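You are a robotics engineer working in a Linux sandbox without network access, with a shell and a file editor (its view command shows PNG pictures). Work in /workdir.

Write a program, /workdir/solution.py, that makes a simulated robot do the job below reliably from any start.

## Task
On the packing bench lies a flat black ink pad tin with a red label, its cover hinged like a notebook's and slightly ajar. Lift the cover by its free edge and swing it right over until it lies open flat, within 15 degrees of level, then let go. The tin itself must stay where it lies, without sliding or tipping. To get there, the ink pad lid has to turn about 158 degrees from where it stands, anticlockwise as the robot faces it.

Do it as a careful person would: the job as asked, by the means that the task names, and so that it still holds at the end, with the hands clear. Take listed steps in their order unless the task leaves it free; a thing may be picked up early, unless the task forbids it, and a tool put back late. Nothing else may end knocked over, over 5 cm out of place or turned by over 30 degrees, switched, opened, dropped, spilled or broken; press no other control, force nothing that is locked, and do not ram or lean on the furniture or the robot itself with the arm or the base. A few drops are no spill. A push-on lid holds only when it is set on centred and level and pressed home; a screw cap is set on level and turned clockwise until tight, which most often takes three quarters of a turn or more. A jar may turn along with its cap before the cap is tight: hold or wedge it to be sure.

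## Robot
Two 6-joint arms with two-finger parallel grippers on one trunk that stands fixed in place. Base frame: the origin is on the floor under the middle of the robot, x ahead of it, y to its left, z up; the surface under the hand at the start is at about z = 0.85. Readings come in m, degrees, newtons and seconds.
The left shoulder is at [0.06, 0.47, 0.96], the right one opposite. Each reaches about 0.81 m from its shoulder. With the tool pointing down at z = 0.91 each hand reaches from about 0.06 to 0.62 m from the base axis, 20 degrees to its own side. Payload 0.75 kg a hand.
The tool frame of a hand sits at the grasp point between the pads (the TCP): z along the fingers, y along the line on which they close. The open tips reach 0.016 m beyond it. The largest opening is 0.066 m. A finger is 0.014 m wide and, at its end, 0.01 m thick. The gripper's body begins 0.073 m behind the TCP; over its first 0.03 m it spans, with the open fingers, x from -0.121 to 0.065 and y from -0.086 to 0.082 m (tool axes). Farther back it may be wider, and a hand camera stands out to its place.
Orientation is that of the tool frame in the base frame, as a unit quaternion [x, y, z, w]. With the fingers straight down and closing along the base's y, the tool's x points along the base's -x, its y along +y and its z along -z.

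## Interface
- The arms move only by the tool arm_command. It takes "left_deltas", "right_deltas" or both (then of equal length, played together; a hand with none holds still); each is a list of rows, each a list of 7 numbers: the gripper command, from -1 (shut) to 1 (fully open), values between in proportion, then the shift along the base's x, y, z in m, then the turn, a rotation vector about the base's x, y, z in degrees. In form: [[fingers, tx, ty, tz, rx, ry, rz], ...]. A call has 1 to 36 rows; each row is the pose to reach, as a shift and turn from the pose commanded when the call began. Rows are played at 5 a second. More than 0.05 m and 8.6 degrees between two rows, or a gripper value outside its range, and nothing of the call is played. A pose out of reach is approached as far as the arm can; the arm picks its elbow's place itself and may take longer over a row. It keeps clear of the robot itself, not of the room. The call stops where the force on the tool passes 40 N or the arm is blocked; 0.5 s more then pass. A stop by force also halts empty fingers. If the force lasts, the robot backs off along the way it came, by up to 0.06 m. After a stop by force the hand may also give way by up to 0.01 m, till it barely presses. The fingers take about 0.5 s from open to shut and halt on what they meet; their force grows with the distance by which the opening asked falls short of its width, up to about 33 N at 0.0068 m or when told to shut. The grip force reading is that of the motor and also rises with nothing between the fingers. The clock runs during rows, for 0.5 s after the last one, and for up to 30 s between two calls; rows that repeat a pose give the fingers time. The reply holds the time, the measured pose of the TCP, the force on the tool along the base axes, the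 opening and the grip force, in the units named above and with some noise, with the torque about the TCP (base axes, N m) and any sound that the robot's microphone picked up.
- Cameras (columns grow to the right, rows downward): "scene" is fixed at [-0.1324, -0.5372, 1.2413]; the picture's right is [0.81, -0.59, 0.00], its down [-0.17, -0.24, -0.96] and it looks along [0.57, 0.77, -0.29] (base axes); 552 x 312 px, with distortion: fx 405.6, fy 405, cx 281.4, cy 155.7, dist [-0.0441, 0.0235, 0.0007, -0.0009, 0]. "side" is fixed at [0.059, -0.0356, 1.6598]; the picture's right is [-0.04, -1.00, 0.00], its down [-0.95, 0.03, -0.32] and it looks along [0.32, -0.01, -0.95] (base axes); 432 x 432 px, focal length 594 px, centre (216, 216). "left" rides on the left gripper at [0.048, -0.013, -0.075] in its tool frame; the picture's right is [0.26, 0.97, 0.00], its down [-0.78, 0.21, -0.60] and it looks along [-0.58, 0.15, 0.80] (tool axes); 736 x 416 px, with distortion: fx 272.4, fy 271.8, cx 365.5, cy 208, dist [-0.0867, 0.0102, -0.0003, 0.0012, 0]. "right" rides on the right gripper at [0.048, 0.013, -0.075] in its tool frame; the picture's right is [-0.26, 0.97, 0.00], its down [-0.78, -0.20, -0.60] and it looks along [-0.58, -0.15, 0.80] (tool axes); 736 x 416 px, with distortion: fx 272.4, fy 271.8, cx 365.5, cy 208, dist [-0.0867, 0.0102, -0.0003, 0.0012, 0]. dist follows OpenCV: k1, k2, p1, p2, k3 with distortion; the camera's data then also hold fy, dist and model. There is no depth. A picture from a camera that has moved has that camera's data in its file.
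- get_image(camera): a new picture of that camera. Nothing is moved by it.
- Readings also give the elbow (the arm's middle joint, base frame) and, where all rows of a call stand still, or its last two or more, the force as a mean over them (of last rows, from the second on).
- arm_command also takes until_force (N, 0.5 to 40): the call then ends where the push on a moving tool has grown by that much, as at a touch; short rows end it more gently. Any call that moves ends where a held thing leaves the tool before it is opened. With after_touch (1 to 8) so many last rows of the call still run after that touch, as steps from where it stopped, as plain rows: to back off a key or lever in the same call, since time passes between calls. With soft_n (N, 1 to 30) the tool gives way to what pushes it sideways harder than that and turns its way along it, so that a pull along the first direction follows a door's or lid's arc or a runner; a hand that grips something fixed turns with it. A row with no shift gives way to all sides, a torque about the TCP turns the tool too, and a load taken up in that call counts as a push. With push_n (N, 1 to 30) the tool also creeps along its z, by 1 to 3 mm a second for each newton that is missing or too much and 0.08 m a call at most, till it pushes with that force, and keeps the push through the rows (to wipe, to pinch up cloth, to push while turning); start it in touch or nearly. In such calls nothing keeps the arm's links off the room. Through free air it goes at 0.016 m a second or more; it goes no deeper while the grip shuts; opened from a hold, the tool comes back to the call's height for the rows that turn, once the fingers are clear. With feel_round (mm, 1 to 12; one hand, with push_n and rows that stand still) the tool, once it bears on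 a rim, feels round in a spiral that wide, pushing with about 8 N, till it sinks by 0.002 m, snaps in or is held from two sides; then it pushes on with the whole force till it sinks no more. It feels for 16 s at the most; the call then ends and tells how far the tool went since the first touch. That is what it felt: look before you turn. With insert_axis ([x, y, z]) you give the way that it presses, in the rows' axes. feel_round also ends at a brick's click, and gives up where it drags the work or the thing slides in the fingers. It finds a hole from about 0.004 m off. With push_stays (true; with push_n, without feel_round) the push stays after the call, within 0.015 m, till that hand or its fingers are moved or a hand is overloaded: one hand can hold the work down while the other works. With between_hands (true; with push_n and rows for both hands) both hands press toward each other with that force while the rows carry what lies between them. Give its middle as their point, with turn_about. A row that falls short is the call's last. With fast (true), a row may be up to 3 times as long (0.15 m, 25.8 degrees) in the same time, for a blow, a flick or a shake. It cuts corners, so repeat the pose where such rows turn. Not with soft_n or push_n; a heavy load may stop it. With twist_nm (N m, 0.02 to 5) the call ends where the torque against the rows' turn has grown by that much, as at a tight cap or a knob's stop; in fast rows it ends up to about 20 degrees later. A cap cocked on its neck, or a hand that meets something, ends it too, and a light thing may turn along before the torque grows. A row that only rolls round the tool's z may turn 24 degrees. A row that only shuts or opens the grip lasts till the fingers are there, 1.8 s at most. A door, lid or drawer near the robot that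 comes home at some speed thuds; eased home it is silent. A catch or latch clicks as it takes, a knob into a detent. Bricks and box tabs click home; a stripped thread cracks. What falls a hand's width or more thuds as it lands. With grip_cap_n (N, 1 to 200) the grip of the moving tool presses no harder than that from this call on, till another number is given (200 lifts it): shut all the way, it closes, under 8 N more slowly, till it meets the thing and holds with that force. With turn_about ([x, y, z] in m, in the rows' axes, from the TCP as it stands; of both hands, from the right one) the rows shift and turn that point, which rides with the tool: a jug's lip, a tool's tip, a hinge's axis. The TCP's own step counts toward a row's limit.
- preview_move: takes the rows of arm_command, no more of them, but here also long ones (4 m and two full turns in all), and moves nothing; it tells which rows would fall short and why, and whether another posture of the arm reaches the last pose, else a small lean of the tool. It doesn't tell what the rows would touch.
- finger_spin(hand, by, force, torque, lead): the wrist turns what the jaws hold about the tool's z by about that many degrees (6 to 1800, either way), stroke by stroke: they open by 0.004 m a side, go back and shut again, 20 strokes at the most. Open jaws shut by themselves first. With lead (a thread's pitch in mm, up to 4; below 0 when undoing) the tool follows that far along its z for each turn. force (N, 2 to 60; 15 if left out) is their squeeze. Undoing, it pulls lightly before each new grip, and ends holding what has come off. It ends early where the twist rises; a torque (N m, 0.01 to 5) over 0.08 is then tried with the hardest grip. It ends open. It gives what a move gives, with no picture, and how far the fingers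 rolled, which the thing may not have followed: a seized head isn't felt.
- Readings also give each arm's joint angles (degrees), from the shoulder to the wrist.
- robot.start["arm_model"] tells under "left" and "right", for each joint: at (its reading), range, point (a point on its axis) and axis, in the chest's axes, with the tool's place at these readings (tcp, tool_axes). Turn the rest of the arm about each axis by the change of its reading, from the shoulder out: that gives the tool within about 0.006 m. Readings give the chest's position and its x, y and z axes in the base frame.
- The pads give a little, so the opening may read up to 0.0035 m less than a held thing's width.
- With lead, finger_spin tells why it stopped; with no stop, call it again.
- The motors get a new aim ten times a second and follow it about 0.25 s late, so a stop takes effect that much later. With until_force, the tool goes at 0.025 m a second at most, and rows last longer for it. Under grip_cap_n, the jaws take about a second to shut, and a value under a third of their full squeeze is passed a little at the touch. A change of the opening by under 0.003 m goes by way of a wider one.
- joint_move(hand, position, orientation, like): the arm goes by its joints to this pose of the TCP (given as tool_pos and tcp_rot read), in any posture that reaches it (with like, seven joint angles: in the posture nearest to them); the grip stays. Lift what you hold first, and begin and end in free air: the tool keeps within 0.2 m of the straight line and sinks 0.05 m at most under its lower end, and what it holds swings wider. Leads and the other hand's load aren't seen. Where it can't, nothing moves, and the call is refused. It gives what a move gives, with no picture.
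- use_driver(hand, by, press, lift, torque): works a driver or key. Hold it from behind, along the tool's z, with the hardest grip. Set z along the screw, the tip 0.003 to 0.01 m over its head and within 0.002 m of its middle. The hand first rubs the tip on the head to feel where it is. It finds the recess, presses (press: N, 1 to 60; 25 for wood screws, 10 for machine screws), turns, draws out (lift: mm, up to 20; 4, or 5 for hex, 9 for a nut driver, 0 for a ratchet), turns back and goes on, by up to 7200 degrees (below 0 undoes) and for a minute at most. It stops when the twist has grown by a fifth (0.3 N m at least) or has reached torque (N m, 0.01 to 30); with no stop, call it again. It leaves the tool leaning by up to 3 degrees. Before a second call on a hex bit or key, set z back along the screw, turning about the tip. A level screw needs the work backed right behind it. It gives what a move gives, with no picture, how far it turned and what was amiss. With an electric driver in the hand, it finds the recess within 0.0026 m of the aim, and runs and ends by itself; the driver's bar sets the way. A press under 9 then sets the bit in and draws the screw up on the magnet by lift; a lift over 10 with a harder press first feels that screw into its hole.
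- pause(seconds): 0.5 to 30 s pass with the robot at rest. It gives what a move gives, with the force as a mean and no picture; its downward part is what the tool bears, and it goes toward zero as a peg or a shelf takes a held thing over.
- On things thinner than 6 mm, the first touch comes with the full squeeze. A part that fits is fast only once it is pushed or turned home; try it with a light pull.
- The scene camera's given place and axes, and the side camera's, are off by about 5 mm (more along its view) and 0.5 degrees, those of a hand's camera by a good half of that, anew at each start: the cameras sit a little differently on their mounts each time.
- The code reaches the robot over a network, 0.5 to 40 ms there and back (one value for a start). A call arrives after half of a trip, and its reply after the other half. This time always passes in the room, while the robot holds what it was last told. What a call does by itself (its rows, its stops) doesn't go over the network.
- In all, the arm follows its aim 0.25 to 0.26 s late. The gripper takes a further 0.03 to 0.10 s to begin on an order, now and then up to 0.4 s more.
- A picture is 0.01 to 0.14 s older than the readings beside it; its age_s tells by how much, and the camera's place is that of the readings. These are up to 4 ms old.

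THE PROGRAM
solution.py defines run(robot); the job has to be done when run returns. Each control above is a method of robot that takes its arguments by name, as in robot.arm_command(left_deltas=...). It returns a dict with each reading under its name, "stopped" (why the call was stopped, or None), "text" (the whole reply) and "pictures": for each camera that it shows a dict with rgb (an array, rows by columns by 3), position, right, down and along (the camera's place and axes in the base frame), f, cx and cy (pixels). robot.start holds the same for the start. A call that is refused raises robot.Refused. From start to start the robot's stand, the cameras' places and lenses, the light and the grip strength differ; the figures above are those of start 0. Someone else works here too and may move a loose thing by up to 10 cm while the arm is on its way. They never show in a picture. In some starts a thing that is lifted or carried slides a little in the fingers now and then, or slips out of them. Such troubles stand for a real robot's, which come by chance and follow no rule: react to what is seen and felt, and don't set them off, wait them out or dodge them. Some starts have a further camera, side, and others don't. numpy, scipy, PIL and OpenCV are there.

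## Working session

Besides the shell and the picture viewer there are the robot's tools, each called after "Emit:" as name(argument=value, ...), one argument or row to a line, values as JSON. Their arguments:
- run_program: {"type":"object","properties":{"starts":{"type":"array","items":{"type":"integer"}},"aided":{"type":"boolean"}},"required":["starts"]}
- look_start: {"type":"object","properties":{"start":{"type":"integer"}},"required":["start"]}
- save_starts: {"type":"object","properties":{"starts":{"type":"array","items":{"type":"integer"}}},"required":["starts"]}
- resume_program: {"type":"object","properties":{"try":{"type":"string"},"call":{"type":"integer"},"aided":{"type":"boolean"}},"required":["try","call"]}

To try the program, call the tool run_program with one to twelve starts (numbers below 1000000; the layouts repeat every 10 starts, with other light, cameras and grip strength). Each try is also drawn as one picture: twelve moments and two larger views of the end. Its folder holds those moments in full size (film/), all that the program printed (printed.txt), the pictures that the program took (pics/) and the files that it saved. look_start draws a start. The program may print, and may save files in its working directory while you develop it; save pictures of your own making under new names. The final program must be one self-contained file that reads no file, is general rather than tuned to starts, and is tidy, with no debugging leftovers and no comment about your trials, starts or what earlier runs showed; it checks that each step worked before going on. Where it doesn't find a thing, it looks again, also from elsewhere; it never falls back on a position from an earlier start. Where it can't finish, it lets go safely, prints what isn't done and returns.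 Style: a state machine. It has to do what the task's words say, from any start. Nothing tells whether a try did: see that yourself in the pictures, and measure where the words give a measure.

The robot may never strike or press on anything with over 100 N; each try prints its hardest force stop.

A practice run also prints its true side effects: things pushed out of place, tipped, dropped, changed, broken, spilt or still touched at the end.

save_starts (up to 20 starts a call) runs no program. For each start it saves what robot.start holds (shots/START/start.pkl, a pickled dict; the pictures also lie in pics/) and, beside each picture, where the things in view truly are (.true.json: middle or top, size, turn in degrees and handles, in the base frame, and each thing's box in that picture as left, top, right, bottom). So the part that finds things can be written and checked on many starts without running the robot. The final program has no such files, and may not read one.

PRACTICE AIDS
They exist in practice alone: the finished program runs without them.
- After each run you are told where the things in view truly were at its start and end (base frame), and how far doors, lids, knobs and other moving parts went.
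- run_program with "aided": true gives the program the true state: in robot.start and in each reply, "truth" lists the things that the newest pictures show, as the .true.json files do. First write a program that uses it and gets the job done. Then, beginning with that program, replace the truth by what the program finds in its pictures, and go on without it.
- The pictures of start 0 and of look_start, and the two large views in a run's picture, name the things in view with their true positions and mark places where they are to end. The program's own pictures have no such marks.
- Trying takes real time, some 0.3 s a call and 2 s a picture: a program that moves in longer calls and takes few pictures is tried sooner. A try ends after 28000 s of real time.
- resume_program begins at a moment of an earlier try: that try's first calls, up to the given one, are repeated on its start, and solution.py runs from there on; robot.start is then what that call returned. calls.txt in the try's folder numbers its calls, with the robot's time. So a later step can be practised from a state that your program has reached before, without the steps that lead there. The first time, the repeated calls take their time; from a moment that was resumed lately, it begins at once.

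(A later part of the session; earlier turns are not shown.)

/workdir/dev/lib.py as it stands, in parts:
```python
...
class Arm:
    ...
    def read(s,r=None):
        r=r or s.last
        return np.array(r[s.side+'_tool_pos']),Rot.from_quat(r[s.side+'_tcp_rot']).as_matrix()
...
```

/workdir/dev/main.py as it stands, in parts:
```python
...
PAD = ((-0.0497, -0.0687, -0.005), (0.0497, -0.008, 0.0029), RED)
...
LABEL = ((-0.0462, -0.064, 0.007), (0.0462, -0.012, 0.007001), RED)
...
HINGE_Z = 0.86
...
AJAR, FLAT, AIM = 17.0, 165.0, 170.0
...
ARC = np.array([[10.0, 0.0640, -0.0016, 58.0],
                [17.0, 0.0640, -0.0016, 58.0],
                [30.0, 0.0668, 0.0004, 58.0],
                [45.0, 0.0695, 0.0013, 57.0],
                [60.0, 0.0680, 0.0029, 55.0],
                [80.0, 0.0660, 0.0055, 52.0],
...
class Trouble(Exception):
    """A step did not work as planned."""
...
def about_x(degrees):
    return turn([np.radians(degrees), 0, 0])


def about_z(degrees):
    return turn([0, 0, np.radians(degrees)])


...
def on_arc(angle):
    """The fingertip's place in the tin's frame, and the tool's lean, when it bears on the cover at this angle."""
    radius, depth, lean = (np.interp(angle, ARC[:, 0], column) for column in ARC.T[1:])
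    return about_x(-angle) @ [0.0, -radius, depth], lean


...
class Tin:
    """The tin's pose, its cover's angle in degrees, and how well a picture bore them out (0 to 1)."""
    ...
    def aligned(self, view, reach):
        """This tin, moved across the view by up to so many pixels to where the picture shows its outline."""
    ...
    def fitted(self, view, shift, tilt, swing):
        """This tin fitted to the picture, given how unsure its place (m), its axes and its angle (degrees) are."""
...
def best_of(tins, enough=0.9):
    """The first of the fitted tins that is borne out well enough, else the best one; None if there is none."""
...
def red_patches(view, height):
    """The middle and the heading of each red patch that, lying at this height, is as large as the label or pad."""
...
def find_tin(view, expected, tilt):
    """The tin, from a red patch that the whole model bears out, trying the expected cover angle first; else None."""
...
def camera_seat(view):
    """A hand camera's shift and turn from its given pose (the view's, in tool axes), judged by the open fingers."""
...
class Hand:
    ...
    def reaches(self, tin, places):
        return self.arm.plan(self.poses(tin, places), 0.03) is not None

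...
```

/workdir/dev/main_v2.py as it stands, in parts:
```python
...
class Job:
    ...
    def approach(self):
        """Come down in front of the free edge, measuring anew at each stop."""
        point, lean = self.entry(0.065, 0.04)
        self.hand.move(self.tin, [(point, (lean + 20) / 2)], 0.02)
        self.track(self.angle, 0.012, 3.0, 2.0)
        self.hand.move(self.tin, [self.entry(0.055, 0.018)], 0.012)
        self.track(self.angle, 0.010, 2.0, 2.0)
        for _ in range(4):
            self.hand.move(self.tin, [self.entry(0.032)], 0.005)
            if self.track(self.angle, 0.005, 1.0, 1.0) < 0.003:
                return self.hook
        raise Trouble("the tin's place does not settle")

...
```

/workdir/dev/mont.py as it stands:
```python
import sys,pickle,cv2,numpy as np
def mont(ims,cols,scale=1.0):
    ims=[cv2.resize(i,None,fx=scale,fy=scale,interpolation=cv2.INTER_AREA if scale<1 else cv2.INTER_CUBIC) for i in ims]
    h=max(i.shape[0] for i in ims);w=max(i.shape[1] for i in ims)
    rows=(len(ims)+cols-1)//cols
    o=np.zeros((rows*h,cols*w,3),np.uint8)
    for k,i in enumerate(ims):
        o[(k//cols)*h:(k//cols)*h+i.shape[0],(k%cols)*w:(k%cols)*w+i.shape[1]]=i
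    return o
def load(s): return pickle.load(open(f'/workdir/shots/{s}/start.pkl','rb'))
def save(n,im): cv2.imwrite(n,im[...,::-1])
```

```bash
cd /workdir/dev; ls; wc -l main.py; cat main.py
```

```text
an3.py
an3b.py
ba.py
e1.py
e2.py
e3.py
e4.py
fing.py
geo.pkl
geo.py
geo2.py
geo3.py
kin.py
lib.py
m.png
m2.png
m_left.png
m_right.png
m_scene.png
m_side.png
main.py
main_v1.py
main_v2.py
mont.py
ta.py
tb.py
tc.py
td.py
te.pkl
te.py
te2.py
te3.pkl
te3.py
te4.py
tf.py
tf2.py
tg.py
tr.py
tv.py
tv2.py
tv3.py
vis.py
wrap.py
691 main.py
"""Open the ink pad tin: hook one fingertip under the cover's free edge and carry it round the hinge.

The tin is light and its hinge holds by friction, so the cover is never clamped: it rests on the
fingertip, which follows the hinge's arc. The hand camera measures the tin against that fingertip.
"""
import functools

import cv2
import numpy as np
from scipy.ndimage import gaussian_filter1d, map_coordinates
from scipy.spatial.transform import Rotation

# The tin. Its frame: origin in the middle of the hinge, x along the hinge, y away from the tray, z up.
# Boxes are (low corner, high corner, colour); those of the cover are given for the shut tin.
BENCH, BLACK, RED = range(3)
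TRAY = ((-0.055, -0.074, -0.010), (0.055, -0.002, 0.0), BLACK)
PAD = ((-0.0497, -0.0687, -0.005), (0.0497, -0.008, 0.0029), RED)
HINGE = ((-0.054, -0.003, -0.002), (0.054, 0.002, 0.001), BLACK)
COVER = ((-0.055, -0.074, 0.0002), (0.055, -0.002, 0.007), BLACK)
TAB = ((-0.015, -0.080, 0.0028), (0.015, -0.073, 0.0052), BLACK)
LABEL = ((-0.0462, -0.064, 0.007), (0.0462, -0.012, 0.007001), RED)
PARTS = [(TRAY, False), (PAD, False), (HINGE, False), (COVER, True), (TAB, True), (LABEL, True)]
HINGE_Z = 0.86

# Cover angles in degrees: as it is found, the least that counts as flat, and the aim, which lies
# midway between that and the hinge's stop.
AJAR, FLAT, AIM = 17.0, 165.0, 170.0

# The open hand, in tool axes. The outline is that of the finger on the +y side: outer edge, end, inner edge.
FINGER_OUTLINE = np.array([[0.0127, 0.0517, -0.0226], [0.0049, 0.035, 0.016], [0.0049, 0.033, 0.016],
                           [-0.0049, 0.033, 0.016], [-0.0187, 0.0368, -0.0226]])
FINGERTIP = np.array([0.0, -0.033, 0.016])
DOWN = np.diag([-1.0, 1.0, -1.0])

# The arm's joints: how far a command has to lead before a joint moves, how far it usually gives to
# gravity, and how far its reading may be off.
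FRICTION = np.radians([0.2, 0.95, 0.42, 0.1, 0.1, 0.1])
SAG = np.radians([0.1, -0.1, -0.8, -0.5, 0.1, 0.1])
READING_ERROR = np.radians([3.0, 0.7, 0.7, 3.0, 3.0, 3.0])
LIMIT_MARGIN = np.radians([3.0, 3.0, 20.0, 3.0, 3.0, 3.0])

# The fingertip's way. Columns: cover angle; the tip's distance from the hinge along the cover and its
# depth in the cover's hollow (m); the tool's lean from the vertical. At first the tip slides outward
# under the rim, so that friction offsets the finger's sideways push on the tin.
ARC = np.array([[10.0, 0.0640, -0.0016, 58.0],
                [17.0, 0.0640, -0.0016, 58.0],
                [30.0, 0.0668, 0.0004, 58.0],
                [45.0, 0.0695, 0.0013, 57.0],
                [60.0, 0.0680, 0.0029, 55.0],
                [80.0, 0.0660, 0.0055, 52.0],
                [120.0, 0.0640, 0.0052, 46.0],
                [140.0, 0.0633, 0.0044, 44.0],
                [160.0, 0.0626, 0.0013, 42.5],
                [175.0, 0.0620, -0.0008, 42.0]])
CHECKPOINTS = (30.0, 45.0, 65.0, 90.0, 115.0, 140.0, 160.0)
LEFT_PARKED = np.array([0.30, 0.42, 1.10])
VANTAGES = [(0.26, -0.30, 1.12), (0.26, -0.12, 1.12), (0.26, 0.02, 1.10), (0.38, -0.12, 1.12), (0.18, -0.15, 1.12)]
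OVERVIEWS = [((-0.045, -0.09, 0.125), 20.0), ((-0.07, -0.12, 0.125), 35.0), ((-0.02, -0.15, 0.11), 45.0)]
MAX_RETRIES = 6


class Trouble(Exception):
    """A step did not work as planned."""


# ---------------------------------------------------------------- geometry

def turn(vector):
    return cv2.Rodrigues(np.asarray(vector, float))[0]


def turn_vector(matrix):
    return Rotation.from_matrix(matrix).as_rotvec()


def about_x(degrees):
    return turn([np.radians(degrees), 0, 0])


def about_z(degrees):
    return turn([0, 0, np.radians(degrees)])


def degrees_between(first, second):
    return np.degrees(np.linalg.norm(turn_vector(first @ second.T)))


def unit(vectors):
    return vectors / np.maximum(np.linalg.norm(vectors, axis=-1, keepdims=True), 1e-12)


def on_arc(angle):
    """The fingertip's place in the tin's frame, and the tool's lean, when it bears on the cover at this angle."""
    radius, depth, lean = (np.interp(angle, ARC[:, 0], column) for column in ARC.T[1:])
    return about_x(-angle) @ [0.0, -radius, depth], lean


def arc_angle(point):
    """The cover angle at which the arc passes this point of the tin's frame."""
    bearing = 90 + np.degrees(np.arctan2(point[1], point[2]))
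    return np.interp(bearing, ARC[:, 0] + np.degrees(np.arctan2(ARC[:, 2], ARC[:, 1])), ARC[:, 0])


def way_in(angle, distance, rise=0.0):
    """A place on the fingertip's way in behind a cover at this angle, so far from where that way ends."""
    point, lean = on_arc(angle - (2.5 if angle < 25 else 5.0))
    slope = np.radians(np.interp(angle, (20, 90), (14, 90 - lean)))
    return point + distance * np.array([0, -np.cos(slope), np.sin(slope)]) + [0, 0, rise], lean


# ---------------------------------------------------------------- vision

class View:
    """A picture and its camera."""

    def __init__(self, picture):
        self.rgb = picture["rgb"].astype(float)
        linear = self.rgb ** 2 / 200
        self.level, self.light, self.red = linear[..., 0], linear[..., 1], linear[..., 0] - linear[..., 1]
        self.position = np.array(picture["position"], float)
        self.axes = Rotation.from_matrix([picture["right"], picture["down"], picture["along"]]).as_matrix()
        self.focal = np.array([picture["f"], picture.get("fy", picture["f"])])
        self.centre = np.array([picture["cx"], picture["cy"]])
        self.dist = np.array(picture.get("dist", np.zeros(5)), float)
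        self.hidden = np.zeros(self.light.shape, np.uint8)

    def project(self, points):
        local = (points - self.position) @ self.axes.T
        x, y = np.clip(local[:, :2] / np.maximum(local[:, 2:], 1e-3), -2.5, 2.5).T
        k1, k2, p1, p2, k3 = self.dist
        r2 = x * x + y * y
        gain = 1 + r2 * (k1 + r2 * (k2 + r2 * k3))
        bent = np.c_[x * gain + 2 * p1 * x * y + p2 * (r2 + 2 * x * x),
                     y * gain + p1 * (r2 + 2 * y * y) + 2 * p2 * x * y]
        return bent * self.focal + self.centre

    def rays(self, pixels):
        matrix = np.array([[self.focal[0], 0, self.centre[0]], [0, self.focal[1], self.centre[1]], [0, 0, 1]])
        flat = cv2.undistortPoints(np.asarray(pixels, float).reshape(-1, 1, 2), matrix, self.dist)[:, 0]
        return unit(np.c_[flat, np.ones(len(flat))] @ self.axes)

    def shows(self, pixels):
        rows, columns = self.light.shape
        inside = np.all((pixels > 3) & (pixels < [columns - 4, rows - 4]), axis=1)
        column, row = np.clip(np.round(pixels), 0, [columns - 1, rows - 1]).astype(int).T
        return inside & (self.hidden[row, column] == 0)

    def sample(self, pixels, is_red):
        """The redness or the brightness at the pixels, and the level against which a contrast there counts."""
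        level, light, red = (map_coordinates(plane, [pixels[..., 1], pixels[..., 0]], order=1, mode="nearest")
                             for plane in (self.level, self.light, self.red))
        return np.where(is_red, red, light), level + 3

    def best_shift(self, pixels, normals, is_red, reach):
        """The shift in pixels that lays an outline on the most edges."""
        steps = np.arange(-reach, reach + 1, 3.0)
        shifts = np.stack(np.meshgrid(steps, steps), axis=-1).reshape(-1, 1, 2)
        (high, level), (low, other) = (self.sample(pixels + shifts + k * normals, is_red) for k in (3.5, -3.5))
        return shifts[np.argmax(np.clip((high - low) / (level + other), -0.5, 0.5).sum(axis=1)), 0]

    def find_edges(self, pixels, normals, is_red, reach):
        """The strongest rise along each normal within reach: its place and whether it is a clear edge."""
        steps = np.arange(-reach - 2, reach + 2.01, 0.5)
        profile, level = self.sample(pixels[:, None] + normals[:, None] * steps[:, None], is_red[:, None])
        slope = 2 * gaussian_filter1d(profile, 1.5, axis=1, order=1)
        contrast = (slope / gaussian_filter1d(level, 2.0, axis=1))[:, 4:-4]
        contrast *= (slope[:, 4:-4] >= slope[:, 3:-5]) & (slope[:, 4:-4] >= slope[:, 5:-3])
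        best = np.argmax(contrast * np.exp(-0.5 * (steps[4:-4] / (1.2 * reach)) ** 2), axis=1)
        index = np.arange(len(best))
        before, top, after = (slope[index, best + k] for k in (3, 4, 5))
        fine = np.clip((before - after) / np.minimum(before - 2 * top + after, -1e-6), -1, 1)
        return pixels + normals * (steps[best + 4] + 0.25 * fine)[:, None], contrast[index, best] > 0.08


def fit_outline(view, outline, spread, reaches):
    """Fit parameters, which start at zero with the given prior spread, so that an outline lies on the edges.

    outline(parameters) gives a function from parameters to pixels, the edges' normals, and which edges are red.
    Returns the parameters and the share of the outline that lies on edges.
    """
    parameters = np.zeros(len(spread))
    for reach in reaches:
        place, normals, is_red = outline(parameters)
        if len(normals) < 40:
            return parameters, 0.0
        targets, clear = view.find_edges(place(parameters), normals, is_red, reach)

        def misfit(values):
            return ((place(values) - targets) * normals).sum(axis=1)

        for _ in range(4):
            residual = misfit(parameters)
            jacobian = np.array([(misfit(parameters + step) - residual) * 1e3 for step in np.diag(spread * 1e-3)])
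            weighted = jacobian * (clear / (1 + (residual / (0.25 * reach)) ** 2) ** 2)
            parameters = parameters - spread * np.linalg.solve(weighted @ jacobian.T + np.eye(len(spread)),
                                                               weighted @ residual + parameters / spread)
    return parameters, np.mean(clear & (np.abs(misfit(parameters)) < 1.0))


@functools.cache
def edge_points(spacing=0.003):
    """Points on the edges of the tin's boxes, the edges' directions, and which points are on the cover."""
    points, along, on_cover = [], [], []
    for (low, high, _), moves in PARTS:
        for axis in range(3):
            run = np.arange(low[axis] + spacing, high[axis] - spacing / 2, spacing)
            second, third = (axis + 1) % 3, (axis + 2) % 3
            for u in {round(low[second], 5), round(high[second], 5)}:
                for v in {round(low[third], 5), round(high[third], 5)}:
                    edge = np.zeros((len(run), 3))
                    edge[:, axis], edge[:, second], edge[:, third] = run, u, v
                    points.append(edge)
                    along.append(np.tile(np.eye(3)[axis], (len(run), 1)))
                    on_cover.append(np.full(len(run), moves))
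    return np.vstack(points), np.vstack(along), np.concatenate(on_cover)


class Tin:
    """The tin's pose, its cover's angle in degrees, and how well a picture bore them out (0 to 1)."""

    def __init__(self, position, axes, angle, quality=0.0):
        self.position, self.axes, self.angle, self.quality = position, axes, angle, quality

    @property
    def yaw(self):
        return np.degrees(np.arctan2(self.axes[1, 0], self.axes[0, 0]))

    def changed(self, change, quality=0.0):
        return Tin(self.position + change[:3], turn(change[3:6]) @ self.axes, self.angle + change[6], quality)

    def place(self, points, on_cover):
        return np.where(on_cover[:, None], points @ about_x(-self.angle).T, points) @ self.axes.T + self.position

    def cast(self, origin, rays):
        """The colour and the distance of what each ray meets first."""
        colours, nearest = np.full(len(rays), BENCH), np.full(len(rays), np.inf)
        for (low, high, colour), moves in PARTS:
            axes = self.axes @ about_x(-self.angle) if moves else self.axes
            start, way = (origin - self.position) @ axes, rays @ axes + 1e-12
            first, second = (low - start) / way, (high - start) / way
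            enter, leave = np.minimum(first, second).max(axis=1), np.maximum(first, second).min(axis=1)
            hit = (enter < leave) & (enter > 0) & (enter < nearest)
            colours[hit], nearest[hit] = colour, enter[hit]
        return colours, nearest

    def outline(self, view):
        """The edge points that show a contrast: points, on the cover, normals toward the brighter side, red edge."""
        points, along, on_cover = edge_points()
        world = self.place(points, on_cover)
        ahead = self.place(points + 1e-4 * along, on_cover)
        distance = np.linalg.norm(world - view.position, axis=1)
        rays = unit(world - view.position)
        across = unit(np.cross(rays, ahead - world)) / view.focal[0]
        (far_a, _), (a, depth_a), (b, depth_b), (far_b, _) = (self.cast(view.position, rays + k * across)
                                                              for k in (-2.0, -0.1, 0.1, 2.0))
        pixels = view.project(world)
        keep = ((a != b) & (a == far_a) & (b == far_b) & view.shows(pixels)
                & (np.minimum(depth_a, depth_b) > distance - 0.002))
        is_red = (a != BENCH) & (b != BENCH)
        tangent = unit(view.project(ahead) - pixels)
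        normals = np.c_[-tangent[:, 1], tangent[:, 0]]
        toward_b = (normals * (view.project(view.position + rays + across) - pixels)).sum(axis=1) > 0
        normals *= np.where(toward_b == np.where(is_red, b == RED, b == BENCH), 1.0, -1.0)[:, None]
        return points[keep], on_cover[keep], normals[keep], is_red[keep]

    def aligned(self, view, reach):
        """This tin, moved across the view by up to so many pixels to where the picture shows its outline."""
        points, on_cover, normals, is_red = self.outline(view)
        if len(points) == 0:
            return self
        world = self.place(points, on_cover)
        shift = view.best_shift(view.project(world), normals, is_red, reach)
        middle = world.mean(axis=0)
        ray = view.rays(view.project(middle[None]) + shift)[0]
        move = view.position + ray * np.linalg.norm(middle - view.position) - middle
        return Tin(self.position + move, self.axes, self.angle)

    def fitted(self, view, shift, tilt, swing):
        """This tin fitted to the picture, given how unsure its place (m), its axes and its angle (degrees) are."""
        def outline(change):
            points, on_cover, normals, is_red = self.changed(change).outline(view)
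            return lambda values: view.project(self.changed(values).place(points, on_cover)), normals, is_red

        spread = np.array([shift] * 3 + [np.radians(tilt)] * 3 + [swing])
        return self.changed(*fit_outline(view, outline, spread, (10, 8, 6, 4, 3, 2, 2)))


def best_of(tins, enough=0.9):
< truncated lines 334-439 >
...(axes @ now_axes.T)]
            if np.abs(error).max() < 1e-5:
                return joints
            step = np.linalg.solve(jacobian.T @ jacobian + 1e-6 * np.eye(len(joints)), jacobian.T @ error)
            joints = joints + step * min(1.0, 0.3 / np.abs(step).max())
        return None

    def read_joints(self, reading):
        coarse = np.radians(reading[self.side + "_joint angles"])[self.used]
        axes = Rotation.from_quat(reading[self.side + "_tcp_rot"]).as_matrix()
        fine = self.inverse(reading[self.side + "_tool_pos"] + axes @ FINGERTIP, axes, coarse)
        return coarse if fine is None else fine

    @property
    def pose(self):
        return self.forward(self.joints + self.offsets)[:2]

    def calibrate(self, error):
        """Put a measured error of the tool's axes (a rotation vector) down to offsets of the joints' readings."""
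        spindles = self.forward(self.joints + self.offsets)[2][3:]
        gain = self.doubt @ spindles.T @ np.linalg.inv(spindles @ self.doubt @ spindles.T + 0.005 ** 2 * np.eye(3))
        self.offsets, self.doubt = self.offsets + gain @ error, self.doubt - gain @ spindles @ self.doubt

    def plan(self, poses, step):
        """Joint angles, one set a row, along straight lines through the poses; None if they leave the arm's reach."""
        (tip, axes), joints, rows = self.pose, self.joints + self.offsets, []
        lowest, highest = np.minimum(self.lowest, self.joints - 0.03), np.maximum(self.highest, self.joints + 0.03)
        for next_tip, next_axes in poses:
            twist = turn_vector(next_axes @ axes.T)
            count = max(1, int(np.ceil(max(np.linalg.norm(next_tip - tip) / step, np.linalg.norm(twist) / 0.07))))
            for share in np.arange(1, count + 1) / count:
                joints = self.inverse(tip + share * (next_tip - tip), turn(share * twist) @ axes, joints)
                if joints is None or np.any((joints - self.offsets < lowest) | (joints - self.offsets > highest)):
                    return None
                rows.append(joints - self.offsets)
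            tip, axes = next_tip, next_axes
        return rows

    def move(self, poses, step):
        """Go through the poses at so many metres a row, leading each joint by its friction."""
        goals = self.plan(poses, step)
        if goals is None:
            raise Trouble(f"a pose is out of the {self.side} arm's reach")
        for first in range(0, len(goals), 34):
            commands = []
            for goal in goals[first:first + 34]:
                self.lead = np.clip(self.lead + 12 * (goal - self.joints), -FRICTION, FRICTION)
                self.joints = goal
                commands.append(goal + self.sag + self.lead)
            self.play(commands + commands[-1:], learn=0.7 if step < 0.008 else 0.3)

    def play(self, commands, learn):
        """Send joint commands as tool rows, then learn from where the arm came to rest."""
        poses = [self.forward(joints)[:2] for joints in [self.commanded] + commands]
        (origin, origin_axes), *targets = [(tip - axes @ FINGERTIP, axes) for tip, axes in poses]
        rows = [[1.0, *(tcp - origin).tolist(), *np.degrees(turn_vector(axes @ origin_axes.T)).tolist()]
                for tcp, axes in targets]
        try:
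            reading = self.robot.arm_command(**{self.side + "_deltas": rows})
        except self.robot.Refused as refusal:
            self.joints = self.read_joints(self.robot.pause(seconds=0.5))
            raise Trouble(f"a move was refused: {refusal}")
        measured = self.read_joints(reading)
        miss = np.linalg.norm(self.forward(measured)[0] - self.forward(self.joints)[0])
        if reading["stopped"] or miss > 0.03:
            self.joints, self.commanded = measured, measured + self.sag
            raise Trouble(f"the {self.side} arm stopped short: {reading['stopped'] or 'it lags behind'}")
        self.commanded = commands[-1]
        self.sag = self.sag + learn * (self.joints - measured)
        self.joints = measured
        self.lead = np.clip(self.commanded - self.sag - measured, -FRICTION, FRICTION)


class Hand:
    """The right hand with its camera, whose seat on the hand it measures itself."""

    def __init__(self, robot):
        self.robot, self.arm = robot, Arm(robot, "right")
        view, (tip, axes) = View(robot.start["pictures"]["right"]), self.arm.pose
        self.camera_place, self.camera_axes = (view.position - tip) @ axes + FINGERTIP, view.axes @ axes
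        self.seat, self.seat_quality = np.zeros(6), 0.0
        self.least_lean = 0.0

    def look(self):
        """A new view, its camera placed by the fingertip."""
        view = View(self.robot.get_image(camera="right")["pictures"]["right"])
        view.position, view.axes = self.camera_place, self.camera_axes
        if self.seat_quality < 0.95:
            seat, quality = camera_seat(view)
            if quality > self.seat_quality:
                self.seat, self.seat_quality = seat, quality
        view.position, view.axes = view.position + self.seat[:3], view.axes @ turn(self.seat[3:]).T
        view.hidden = finger_mask(view)
        tip, axes = self.arm.pose
        view.position, view.axes = tip + axes @ (view.position - FINGERTIP), view.axes @ axes.T
        return view

    def levelled(self, seen, yaw):
        """The seen tin, laid level at this yaw; what it seemed to be turned by is put down to the arm."""
        correction = about_z(yaw) @ seen.axes.T
        from_tip = correction @ (seen.position - self.arm.pose[0])
        self.arm.calibrate(turn_vector(correction))
        return Tin(self.arm.pose[0] + from_tip, about_z(yaw), seen.angle, seen.quality)

    def poses(self, tin, places):
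        """The poses for places, each a point in the tin's frame and the tool's lean."""
        return [(tin.position + tin.axes @ point, tin.axes @ about_x(max(lean, self.least_lean)) @ DOWN)
                for point, lean in places]

    def reaches(self, tin, places):
        return self.arm.plan(self.poses(tin, places), 0.03) is not None

    def move(self, tin, places, step):
        self.arm.move(self.poses(tin, places), step)

    def tip_in(self, tin):
        return (self.arm.pose[0] - tin.position) @ tin.axes


# ---------------------------------------------------------------- the job

class Job:
    """The state machine. Each state does a step, checks it and returns the next state, or None at the end."""

    def __init__(self, robot):
        self.robot = robot
        self.left, self.hand = Arm(robot, "left"), Hand(robot)
        self.tin = None
        self.slide = np.zeros(2)
        self.retries = 0

    def run(self):
        state = self.make_room
        while state:
            try:
                state = state()
            except Trouble as trouble:
                print(f"{state.__name__}: {trouble}")
                state = self.back_off

    # ------------------------------------------------------------ helpers

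    def sighting(self, cameras, tilt):
        """The tin as these cameras, whose aim is unsure by so many degrees, show it now; else None."""
        views = (View(self.robot.get_image(camera=camera)["pictures"][camera])
                 for camera in cameras if camera in self.robot.start["pictures"])
        return best_of((find_tin(view, self.tin.angle if self.tin else AJAR, tilt) for view in views), 0.85)

    def track(self, shift, tilt, swing, turned=0.0):
        """Measure the tin anew from the hand; returns how its place changed.

        Its place (m), its axes and its cover (degrees) are unsure by so much, and the cover should have turned.
        """
        view = self.hand.look()
        guess = Tin(self.tin.position, self.tin.axes, self.tin.angle + turned)
        seen = best_of((guess.aligned(view, reach).fitted(view, shift, tilt, swing) for reach in (0, 15, 45)), 0.85)
        if seen.quality < 0.6 or degrees_between(seen.axes, guess.axes) > 3 * tilt + 2:
            raise Trouble("the hand camera does not show the tin as expected")
        self.tin = self.hand.levelled(seen, guess.yaw)
        return self.tin.position - guess.position

    def confirm_place(self, shift, tilt):
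        """Check that the untouched tin lies where it was last seen, within what the arm's readings may be off."""
        if np.linalg.norm(self.track(shift, tilt, 2.0)) > 2 * shift:
            raise Trouble("the tin is no longer where it was seen")

    def carry(self, goal, stroke):
        """Carry the cover along the arc to this angle, in corrected strokes, and check that only the cover moved."""
        start = arc_angle(self.hand.tip_in(self.tin))
        strokes = max(1, int(np.ceil((goal - start) / stroke)))
        for pair in np.linspace(start, goal, 2 * strokes + 1)[1:].reshape(-1, 2):
            self.hand.move(self.tin, [on_arc(angle) for angle in pair], 0.004)
        shift = self.track(0.003, 0.5, 4.0, turned=goal - self.tin.angle)
        self.slide += shift[:2]
        if self.tin.angle < goal - 10 or np.linalg.norm(shift) > 0.007:
            raise Trouble("the cover does not follow the fingertip as it should")

    # ------------------------------------------------------------ states

    def make_room(self):
        self.left.move([(LEFT_PARKED, DOWN)], 0.02)
        return self.survey

    def survey(self):
        """Find the tin, if need be from other places; the fixed cameras come first, as they give its heading best."""
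        for vantage in [None] + VANTAGES:
            if vantage:
                self.hand.arm.move([(np.array(vantage), DOWN)], 0.02)
            seen = self.sighting(("side", "scene"), 1.0) or self.sighting(("right", "left"), 6.0)
            if seen:
                self.tin = Tin(np.append(seen.position[:2], HINGE_Z), about_z(seen.yaw), seen.angle)
                return self.inspect
        raise Trouble("no camera shows the ink pad tin")

    def inspect(self):
        """From above, measure the camera's seat on the hand and the tin against the fingertip."""
        self.hand.least_lean, self.hand.arm.doubt = 0.0, np.diag(READING_ERROR ** 2)
        for place in OVERVIEWS:
            if not self.hand.reaches(self.tin, [place]):
                continue
            self.hand.move(self.tin, [place], 0.02)
            view = self.hand.look()
            seen = best_of([find_tin(view, self.tin.angle, 6.0), self.tin.aligned(view, 45).fitted(view, 0.02, 6.0, 5.0)])
            if seen.quality > 0.75 and self.hand.seat_quality > 0.7:
                if np.linalg.norm(seen.position - self.tin.position) > 0.06 or abs(seen.yaw - self.tin.yaw) > 15:
                    raise Trouble("the tin is no longer where it was seen")
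                self.tin = self.hand.levelled(seen, self.tin.yaw)
                return self.approach if self.tin.angle < FLAT + 3 else self.verify
        raise Trouble("the hand camera gets no clear view of the tin and the fingertips")

    def approach(self):
        """Come down in front of the free edge, measuring anew at each stop. Leaning further lengthens the reach."""
        for self.hand.least_lean in (0.0, 48.0, 53.0, 58.0):
            if self.hand.reaches(self.tin, [on_arc(angle) for angle in ARC[:, 0]]):
                break
        else:
            raise Trouble("the cover's arc is out of the arm's reach")
        point, lean = way_in(self.tin.angle, 0.065, 0.04)
        self.hand.move(self.tin, [(point, (lean + 20) / 2)], 0.02)
        self.confirm_place(0.012, 3.0)
        self.hand.move(self.tin, [way_in(self.tin.angle, 0.055, 0.018)], 0.012)
        self.confirm_place(0.008, 2.0)
        self.hand.move(self.tin, [way_in(self.tin.angle, 0.032)], 0.005)
        self.confirm_place(0.003, 1.0)
        return self.hook

    def hook(self):
        """Slip the lower fingertip in behind the free edge without touching."""
        for distances in ((0.026, 0.020), (0.015, 0.010, 0.005, 0.0)):
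            for distance in distances:
                self.hand.move(self.tin, [way_in(self.tin.angle, distance)], 0.003)
            self.confirm_place(0.002, 1.0)
        if np.linalg.norm((self.hand.tip_in(self.tin) - way_in(self.tin.angle, 0.0)[0]) * [0.3, 1, 1]) > 0.005:
            raise Trouble("the fingertip is not behind the free edge")
        return self.swing

    def swing(self):
        """Carry the cover over from checkpoint to checkpoint, in short strokes while the tin slides most easily."""
        for goal in CHECKPOINTS:
            if goal > self.tin.angle + 5:
                self.carry(goal, 4.0 if goal <= 65 else 13.0)
        return self.lay_flat

    def lay_flat(self):
        """Ease the cover down the last degrees, short of the hinge's stop, past which the tin would tip."""
        for _ in range(4):
            if self.tin.angle > FLAT + 2:
                break
            lead = np.clip(self.tin.angle - arc_angle(self.hand.tip_in(self.tin)), -3, 3)
            self.carry(AIM - lead, 7.0)
        return self.let_go

    def let_go(self):
        lean = ARC[-1, 3]
        self.hand.move(self.tin, [(self.hand.tip_in(self.tin) + [0, -0.002, 0.02], lean)], 0.005)
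        self.hand.move(self.tin, [((-0.05, -0.04, 0.11), lean - 12)], 0.015)
        return self.verify

    def verify(self):
        """With the hand clear, measure the cover against the tray."""
        self.track(0.012, 0.7, 6.0)
        if self.tin.angle < FLAT + 1.5:
            raise Trouble("the cover does not lie flat yet")
        return self.finish

    def back_off(self):
        """Draw the fingertip out the way it came, rise, and start over while retries are left."""
        tip, axes = self.hand.arm.pose
        if tip[2] < HINGE_Z + 0.10:
            out = tip - 0.04 * axes[:, 2]
            try:
                self.hand.arm.move([(out, axes)], 0.005)
                self.hand.arm.move([(np.append(out[:2], HINGE_Z + 0.14), axes)], 0.015)
            except Trouble as trouble:
                print(f"back_off: {trouble}")
        self.retries += 1
        return self.make_room if self.retries <= MAX_RETRIES else self.finish

    def finish(self):
        """Take the hand away and tell what is done and what is not."""
        tip, axes = self.hand.arm.pose
        try:
            self.hand.arm.move([(np.array([tip[0], tip[1] - 0.04, HINGE_Z + 0.17]), axes)], 0.02)
        except Trouble as trouble:
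            print(f"finish: {trouble}")
        if self.tin is None:
            print("Not done: the ink pad tin was not found.")
        elif self.tin.angle < FLAT:
            print(f"Not done: the cover does not lie flat; it was last seen {self.tin.angle:.0f} degrees open.")
        elif np.linalg.norm(self.slide) > 0.006:
            print(f"Not as asked: the cover lies open, but the tin slid by {1000 * np.linalg.norm(self.slide):.0f} mm.")
        else:
            print(f"Done: the cover lies open, {180 - self.tin.angle:.0f} degrees from level.")
        return None


def run(robot):
    Job(robot).run()
```

```bash
cd /workdir/dev; cat wrap.py; cat tv3.py; ls ../runs | tail -5
```

```text
# ---- development wrapper
import pickle, time
np.set_printoptions(precision=1, suppress=True, linewidth=200)
_LOG = []
_H = []
_T = {}
def _truth(r):
    for o in r.get('truth') or []:
        if o['name'] == 'ink pad lid': _T['lid'] = o['now']
        if o['name'] == 'red ink pad': _T['tin'] = (o['centre'], o['yaw'], o['tilt'])
_track, _move, _look = Job.track, Hand.move, Hand.look
def _dlook(self):
    v = _look(self); self.last_view = v; return v
def _dtrack(self, *a, turned=0.0):
    angle = self.tin.angle + turned
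    try:
        m = _track(self, *a, turned=turned)
    finally:
        v = self.hand.last_view
        if 'tin' in _T: _H.append(_T['tin'])
        _LOG.append(dict(rgb=v.rgb.astype(np.uint8), pos=v.position, axes=v.axes, hidden=v.hidden, guess=angle, tin=(self.tin.position, self.tin.axes, self.tin.angle), truth=dict(_T)))
    t = self.hand.tip_in(self.tin)
    print('TRK %5.1f->%5.1f q%.2f d%.1f P' % (angle, self.tin.angle, self.tin.quality, np.linalg.norm(m) * 1000), self.tin.position * 1000, 'off', np.degrees(self.hand.arm.offsets), 'rn', about_x(self.tin.angle) @ t * 1000, _T)
    return m
def _dmove(self, tin, places, step):
    _move(self, tin, places, step)
    print('   mv', np.array(places[-1][0]) * 1000, 'err', (self.tip_in(tin) - places[-1][0]) * 1000, 'sag', np.degrees(self.arm.sag), 'lead', np.degrees(self.arm.lead))
Job.track, Hand.move, Hand.look = _dtrack, _dmove, _dlook
class _Proxy:
    def __init__(s, r): s._r = r
    def __getattr__(s, k):
        f = getattr(s._r, k)
        if k not in ('get_image', 'arm_command'): return f
        def g(**kw):
            r = f(**kw); _truth(r); return r
        return g
def run(robot):
    import io, contextlib
    buf = io.StringIO(); t0 = time.process_time()
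    try:
        with contextlib.redirect_stdout(buf):
            job = Job(_Proxy(robot)); job.run()
            if _H: print('max slide', max(np.linalg.norm(np.array(h[0]) - _H[0][0]) for h in _H) * 1000, 'yaw', max(abs(h[1] - _H[0][1]) for h in _H), 'tilt', max(h[2] for h in _H))
            print('slide', job.slide * 1000, 'seat', job.hand.seat_quality, 'lean', job.hand.least_lean, 'cpu', time.process_time() - t0)
    finally:
        open('dev.txt', 'w').write(buf.getvalue()); pickle.dump(_LOG, open('log.pkl', 'wb'))
        print('\n'.join(l for l in buf.getvalue().split('\n') if not l.startswith(('TRK', '   mv'))))
from mont import *
import main as M, numpy as np, time, json, glob
np.set_printoptions(precision=1,suppress=True)
bad=0; worst=[]
for s in range(20):
    st=load(s); y=[-0.098,0.002,-0.048][s%10%3]
    for c in('side','scene','right'):
        t0=time.time(); t=M.find_tin(M.View(st['pictures'][c]),17.,6. if c=='right' else 1.)
        if t is None or t.quality<0.88 or abs(t.angle-17.4)>2 or (c!='right' and abs(t.yaw)>1.2) or time.time()-t0>1: print(s,c,t and (round(t.quality,2),round(t.angle,1),round(t.yaw,1),(t.position-[.36,y+.036,.86])*1000),round(time.time()-t0,1))
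009_start27
009_start28
009_start31
009_start34
009_start37
```

```bash
cd /workdir/dev; sed -n 250,385p main.py
```

```text
        ahead = self.place(points + 1e-4 * along, on_cover)
        distance = np.linalg.norm(world - view.position, axis=1)
        rays = unit(world - view.position)
        across = unit(np.cross(rays, ahead - world)) / view.focal[0]
        (far_a, _), (a, depth_a), (b, depth_b), (far_b, _) = (self.cast(view.position, rays + k * across)
                                                              for k in (-2.0, -0.1, 0.1, 2.0))
        pixels = view.project(world)
        keep = ((a != b) & (a == far_a) & (b == far_b) & view.shows(pixels)
                & (np.minimum(depth_a, depth_b) > distance - 0.002))
        is_red = (a != BENCH) & (b != BENCH)
        tangent = unit(view.project(ahead) - pixels)
        normals = np.c_[-tangent[:, 1], tangent[:, 0]]
        toward_b = (normals * (view.project(view.position + rays + across) - pixels)).sum(axis=1) > 0
        normals *= np.where(toward_b == np.where(is_red, b == RED, b == BENCH), 1.0, -1.0)[:, None]
        return points[keep], on_cover[keep], normals[keep], is_red[keep]

    def aligned(self, view, reach):
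        """This tin, moved across the view by up to so many pixels to where the picture shows its outline."""
        points, on_cover, normals, is_red = self.outline(view)
        if len(points) == 0:
            return self
        world = self.place(points, on_cover)
        shift = view.best_shift(view.project(world), normals, is_red, reach)
        middle = world.mean(axis=0)
        ray = view.rays(view.project(middle[None]) + shift)[0]
        move = view.position + ray * np.linalg.norm(middle - view.position) - middle
        return Tin(self.position + move, self.axes, self.angle)

    def fitted(self, view, shift, tilt, swing):
        """This tin fitted to the picture, given how unsure its place (m), its axes and its angle (degrees) are."""
        def outline(change):
            points, on_cover, normals, is_red = self.changed(change).outline(view)
            return lambda values: view.project(self.changed(values).place(points, on_cover)), normals, is_red

        spread = np.array([shift] * 3 + [np.radians(tilt)] * 3 + [swing])
        return self.changed(*fit_outline(view, outline, spread, (10, 8, 6, 4, 3, 2, 2)))


def best_of(tins, enough=0.9):
    """The first of the fitted tins that is borne out well enough, else the best one; None if there is none."""
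    best = None
    for tin in filter(None, tins):
        if best is None or tin.quality > best.quality:
            best = tin
        if best.quality >= enough:
            break
    return best


def red_patches(view, height):
    """The middle and the heading of each red patch that, lying at this height, is as large as the label or pad."""
    red, others = view.rgb[..., 0], view.rgb[..., 1:].max(axis=2)
    mask = ((red > 1.7 * others) & (red - others > 18)).astype(np.uint8)
    for contour in cv2.findContours(mask, cv2.RETR_EXTERNAL, cv2.CHAIN_APPROX_NONE)[0]:
        rays = view.rays(contour[:, 0])
        if cv2.contourArea(contour) < 80 or rays[:, 2].max() > -0.05:
            continue
        patch = view.position + rays * ((height - view.position[2]) / rays[:, 2:])
        corners = cv2.boxPoints(cv2.minAreaRect(patch[:, :2].astype(np.float32)))
        short, long = sorted((corners[1] - corners[0], corners[2] - corners[1]), key=np.linalg.norm)
        if 0.05 < np.linalg.norm(long) < 0.16 and 0.015 < np.linalg.norm(short) < 0.11:
            yield np.append(corners.mean(axis=0), height), (np.degrees(np.arctan2(long[1], long[0])) + 90) % 180 - 90


def find_tin(view, expected, tilt):
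    """The tin, from a red patch that the whole model bears out, trying the expected cover angle first; else None."""
    def candidates():
        for angle in [expected] + sorted(np.arange(AJAR, 180, 14.0), key=lambda other: abs(other - expected)):
            label, pad = about_x(-angle) @ np.mean(LABEL[:2], axis=0), np.mean(PAD[:2], axis=0)
            for seed in [label] * int(angle < 75) + [pad] * int(angle > 45):
                for middle, yaw in red_patches(view, HINGE_Z + seed[2]):
                    for axes in (about_z(yaw), about_z(yaw - 15), about_z(yaw + 15)):
                        yield Tin(middle - axes @ seed, axes, angle).aligned(view, 21).fitted(view, 0.02, tilt, 5.0)

    return best_of(tin for tin in candidates() if tin.quality > 0.65 and abs(tin.position[2] - HINGE_Z) < 0.04)


def camera_seat(view):
    """A hand camera's shift and turn from its given pose (the view's, in tool axes), judged by the open fingers."""
    points, along = [], []
    for side in (-1, 1):
        corners = FINGER_OUTLINE * [1, side, 1]
        for first, count, low, high in ((0, 16, 0.3, 0.95), (2, 10, 0.2, 0.8), (3, 16, 0.05, 0.7)):
            edge = corners[first + 1] - corners[first]
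            points.append(corners[first] + np.linspace(low, high, count)[:, None] * edge)
            along.append(np.tile(side * unit(edge), (count, 1)))
    points, along = np.vstack(points), np.vstack(along)

    def place(seat, ahead=0.0):
        return view.project((points + ahead * along - view.position - seat[:3]) @ turn(seat[3:]) + view.position)

    def outline(seat):
        tangent = unit(place(seat, 1e-4) - place(seat))
        return place, np.c_[-tangent[:, 1], tangent[:, 0]], np.zeros(len(points), bool)

    return fit_outline(view, outline, np.repeat([0.005, np.radians(0.4)], 3), (28, 20, 12, 6, 3, 2))


def finger_mask(view):
    """The pixels that the open fingers cover in a hand camera's view (in tool axes)."""
    mask = np.zeros(view.light.shape, np.uint8)
    for side in (-1, 1):
        back, outer, _, inner, root = view.project(FINGER_OUTLINE * [1, side, 1])
        left, right = outer + 600 * unit(back - outer), inner + 600 * unit(root - inner)
        cv2.fillPoly(mask, [np.round([left, outer, inner, right, left + right - outer]).astype(np.int32)], 1)
    return cv2.dilate(mask, np.ones((9, 9), np.uint8))


# ---------------------------------------------------------------- motion

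class Arm:
    """One arm with its fingers open. Poses are (fingertip, tool axes); joint angles are as the motors read them."""

    def __init__(self, robot, side):
        self.robot, self.side = robot, side
        model = robot.start["arm_model"][side]
        self.used = [k for k, (low, high) in enumerate(model["range"]) if high > low]
        chest, origin = np.array(robot.start["chest axes"], float).T, np.array(robot.start["chest position"])
        self.home = np.radians(model["at"])[self.used]
        self.lowest, self.highest = np.radians(model["range"])[self.used].T + [LIMIT_MARGIN, -LIMIT_MARGIN]
        self.points = np.array(model["point"])[self.used] @ chest.T + origin
        self.spindles = unit(np.array(model["axis"])[self.used] @ chest.T)
        self.home_axes = Rotation.from_matrix(chest @ np.transpose(model["tool_axes"])).as_matrix()
        self.home_tip = chest @ model["tcp"] + origin + self.home_axes @ FINGERTIP
        self.joints = self.read_joints(robot.start)
        self.commanded = self.joints.copy()
        self.sag, self.lead = SAG.copy(), np.zeros(len(self.used))
        self.offsets, self.doubt = np.zeros(len(self.used)), np.diag(READING_ERROR ** 2)

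    def forward(self, joints):
        """The fingertip, the tool's axes and their Jacobian."""
        axes, shift, spindles, points = np.eye(3), np.zeros(3), [], []
        for spindle, point, angle in zip(self.spindles, self.points, joints - self.home):
            spindles.append(axes @ spindle)
            points.append(axes @ point + shift)
            rotation = turn(spindle * angle)
```

```bash
cd /workdir/dev; cp main.py main_v3a.py; python - <<'E'
s=open('main.py').read()
old=s[s.index('def find_tin('):s.index('def camera_seat(')]
new='''def find_tin(view, expected, tilt):
    """The tin, from a red patch that the whole model bears out, trying the expected cover angle first; else None."""
    def fits(angle):
        label, pad = about_x(-angle) @ np.mean(LABEL[:2], axis=0), np.mean(PAD[:2], axis=0)
        for seed in [label] * int(angle < 75) + [pad] * int(angle > 45):
            for middle, yaw in red_patches(view, HINGE_Z + seed[2]):
                for axes in (about_z(yaw), about_z(yaw - 15), about_z(yaw + 15)):
                    tin = Tin(middle - axes @ seed, axes, angle).aligned(view, 21).fitted(view, 0.02, tilt, 5.0)
                    if tin.quality > 0.65 and abs(tin.position[2] - HINGE_Z) < 0.04:
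                        yield tin

    others = sorted(np.arange(AJAR, 180, 14.0), key=lambda angle: abs(angle - expected))
    return best_of((best_of(fits(angle)) for angle in [expected] + others), 0.78)


'''
s=s.replace(old,new)
s=s.replace('''            seen = best_of([find_tin(view, self.tin.angle, 6.0), self.tin.aligned(view, 45).fitted(view, 0.02, 6.0, 5.0)])
''','''            nearby = self.tin.aligned(view, 45).fitted(view, 0.02, 6.0, 5.0)
            seen = best_of([find_tin(view, self.tin.angle, 6.0), nearby])
''')
s=s.replace('''        for self.hand.least_lean in (0.0, 48.0, 53.0, 58.0):
            if self.hand.reaches(self.tin, [on_arc(angle) for angle in ARC[:, 0]]):
                break
        else:
            raise Trouble("the cover's arc is out of the arm's reach")
''','''        if not self.hand.lean_to_reach(self.tin, [on_arc(angle) for angle in ARC[:, 0]]):
            raise Trouble("the cover's arc is out of the arm's reach")
''')
s=s.replace('''"""Come down in front of the free edge, measuring anew at each stop. Leaning further lengthens the reach."""''','''"""Come down in front of the free edge, measuring anew at each stop."""''')
s=s.replace('''    def move(self, tin, places, step):
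        self.arm.move(self.poses''','''    def lean_to_reach(self, tin, places):
        """Settle on the least lean with which the arm reaches the places, as leaning lengthens its reach."""
        for lean in (0.0, 48.0, 53.0, 58.0):
            self.least_lean = lean
            if self.reaches(tin, places):
                return True
        return False

    def move(self, tin, places, step):
        self.arm.move(self.poses''')
open('main.py','w').write(s)
E
awk 'length>120' main.py; time python tv3.py; cat main.py wrap.py > ../solution.py
```

```text
0 right (np.float64(0.84), np.float64(17.8), np.float64(-5.5), array([8.4, 0.8, 1.8])) 1.2
1 right (np.float64(0.86), np.float64(17.4), np.float64(1.1), array([ 16.1,  -8.4, -14.3])) 1.4
2 scene (np.float64(0.84), np.float64(17.5), np.float64(0.4), array([-9.4, -2.7,  1.8])) 0.7
2 right (np.float64(0.77), np.float64(16.9), np.float64(4.9), array([ -6.1, -10.2,  -7.1])) 19.7
3 right (np.float64(0.87), np.float64(18.6), np.float64(-0.2), array([ -4.2,  -9.5, -10.3])) 0.7
4 right (np.float64(0.83), np.float64(17.4), np.float64(-0.7), array([ -8.5, -11.4,  -5. ])) 0.7
5 side (np.float64(0.81), np.float64(18.9), np.float64(0.2), array([-2.2,  1.6, -0.7])) 0.7
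5 scene (np.float64(0.98), np.float64(17.9), np.float64(-2.1), array([8.6, 1.7, 0.7])) 0.2
6 scene (np.float64(0.92), np.float64(16.4), np.float64(3.3), array([-25.6, -20. ,  12.4])) 0.6
6 right (np.float64(1.0), np.float64(17.6), np.float64(-3.2), array([14.8, -0.1, -2.5])) 1.3
7 right (np.float64(0.85), np.float64(17.1), np.float64(1.2), array([ 3.6, -3.7, -5.1])) 2.0
8 right (np.float64(0.73), np.float64(16.9), np.float64(-2.6), array([ 9.5, -5.1, -7.3])) 18.6
9 scene (np.float64(0.91), np.float64(17.8), np.float64(1.7), array([-3.7,  2. ,  1.1])) 0.2
9 right (np.float64(0.87), np.float64(18.3), np.float64(1.2), array([ 16.3, -14.5,  -9.6])) 1.3
11 right (np.float64(0.84), np.float64(17.3), np.float64(1.4), array([ 15.9,  -9.4, -16.3])) 1.7
12 right (np.float64(0.82), np.float64(17.9), np.float64(4.0), array([ 5.2, -5.8, -9.3])) 1.2
13 scene (np.float64(0.93), np.float64(18.1), np.float64(2.4), array([-6.6, -7. , -3.5])) 0.2
14 right (np.float64(0.76), np.float64(17.2), np.float64(-0.6), array([-12.6,  -6.6,  -0.9])) 9.7
15 right (np.float64(0.82), np.float64(17.4), np.float64(-2.0), array([ -4.5, -12.3,  -4.3])) 0.7
16 right (np.float64(1.0), np.float64(17.1), np.float64(-3.7), array([18.2,  2.7, -6.1])) 1.6
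17 scene (np.float64(0.88), np.float64(18.0), np.float64(0.3), array([-2.7, -1.6,  6. ])) 0.7
17 right (np.float64(0.75), np.float64(17.8), np.float64(1.6), array([ 1.6, -4. , -5. ])) 19.8
18 side (np.float64(0.79), np.float64(18.0), np.float64(0.1), array([-2.8,  6.4, -4.5])) 0.7
18 right (np.float64(0.9), np.float64(18.3), np.float64(-2.9), array([11.5, -3. , -0.3])) 1.3
19 side (np.float64(0.77), np.float64(20.5), np.float64(0.1), array([-1.2, -4.7, -1.3])) 10.3
19 scene (np.float64(0.76), np.float64(17.5), np.float64(0.2), array([-2.1,  2.3,  2.4])) 8.6
19 right (np.float64(0.82), np.float64(18.5), np.float64(2.6), array([ 12.9, -12.7,  -7.2])) 1.4
real	1m58.189s
user	1m56.243s
sys	0m0.468s
```

```bash
cd /workdir/dev; sed -i 's/for angle in \[expected\] + others), 0.78)/for angle in [expected] + others), 0.72)/' main.py; cat main.py wrap.py > ../solution.py
```

```text
(no output)
```

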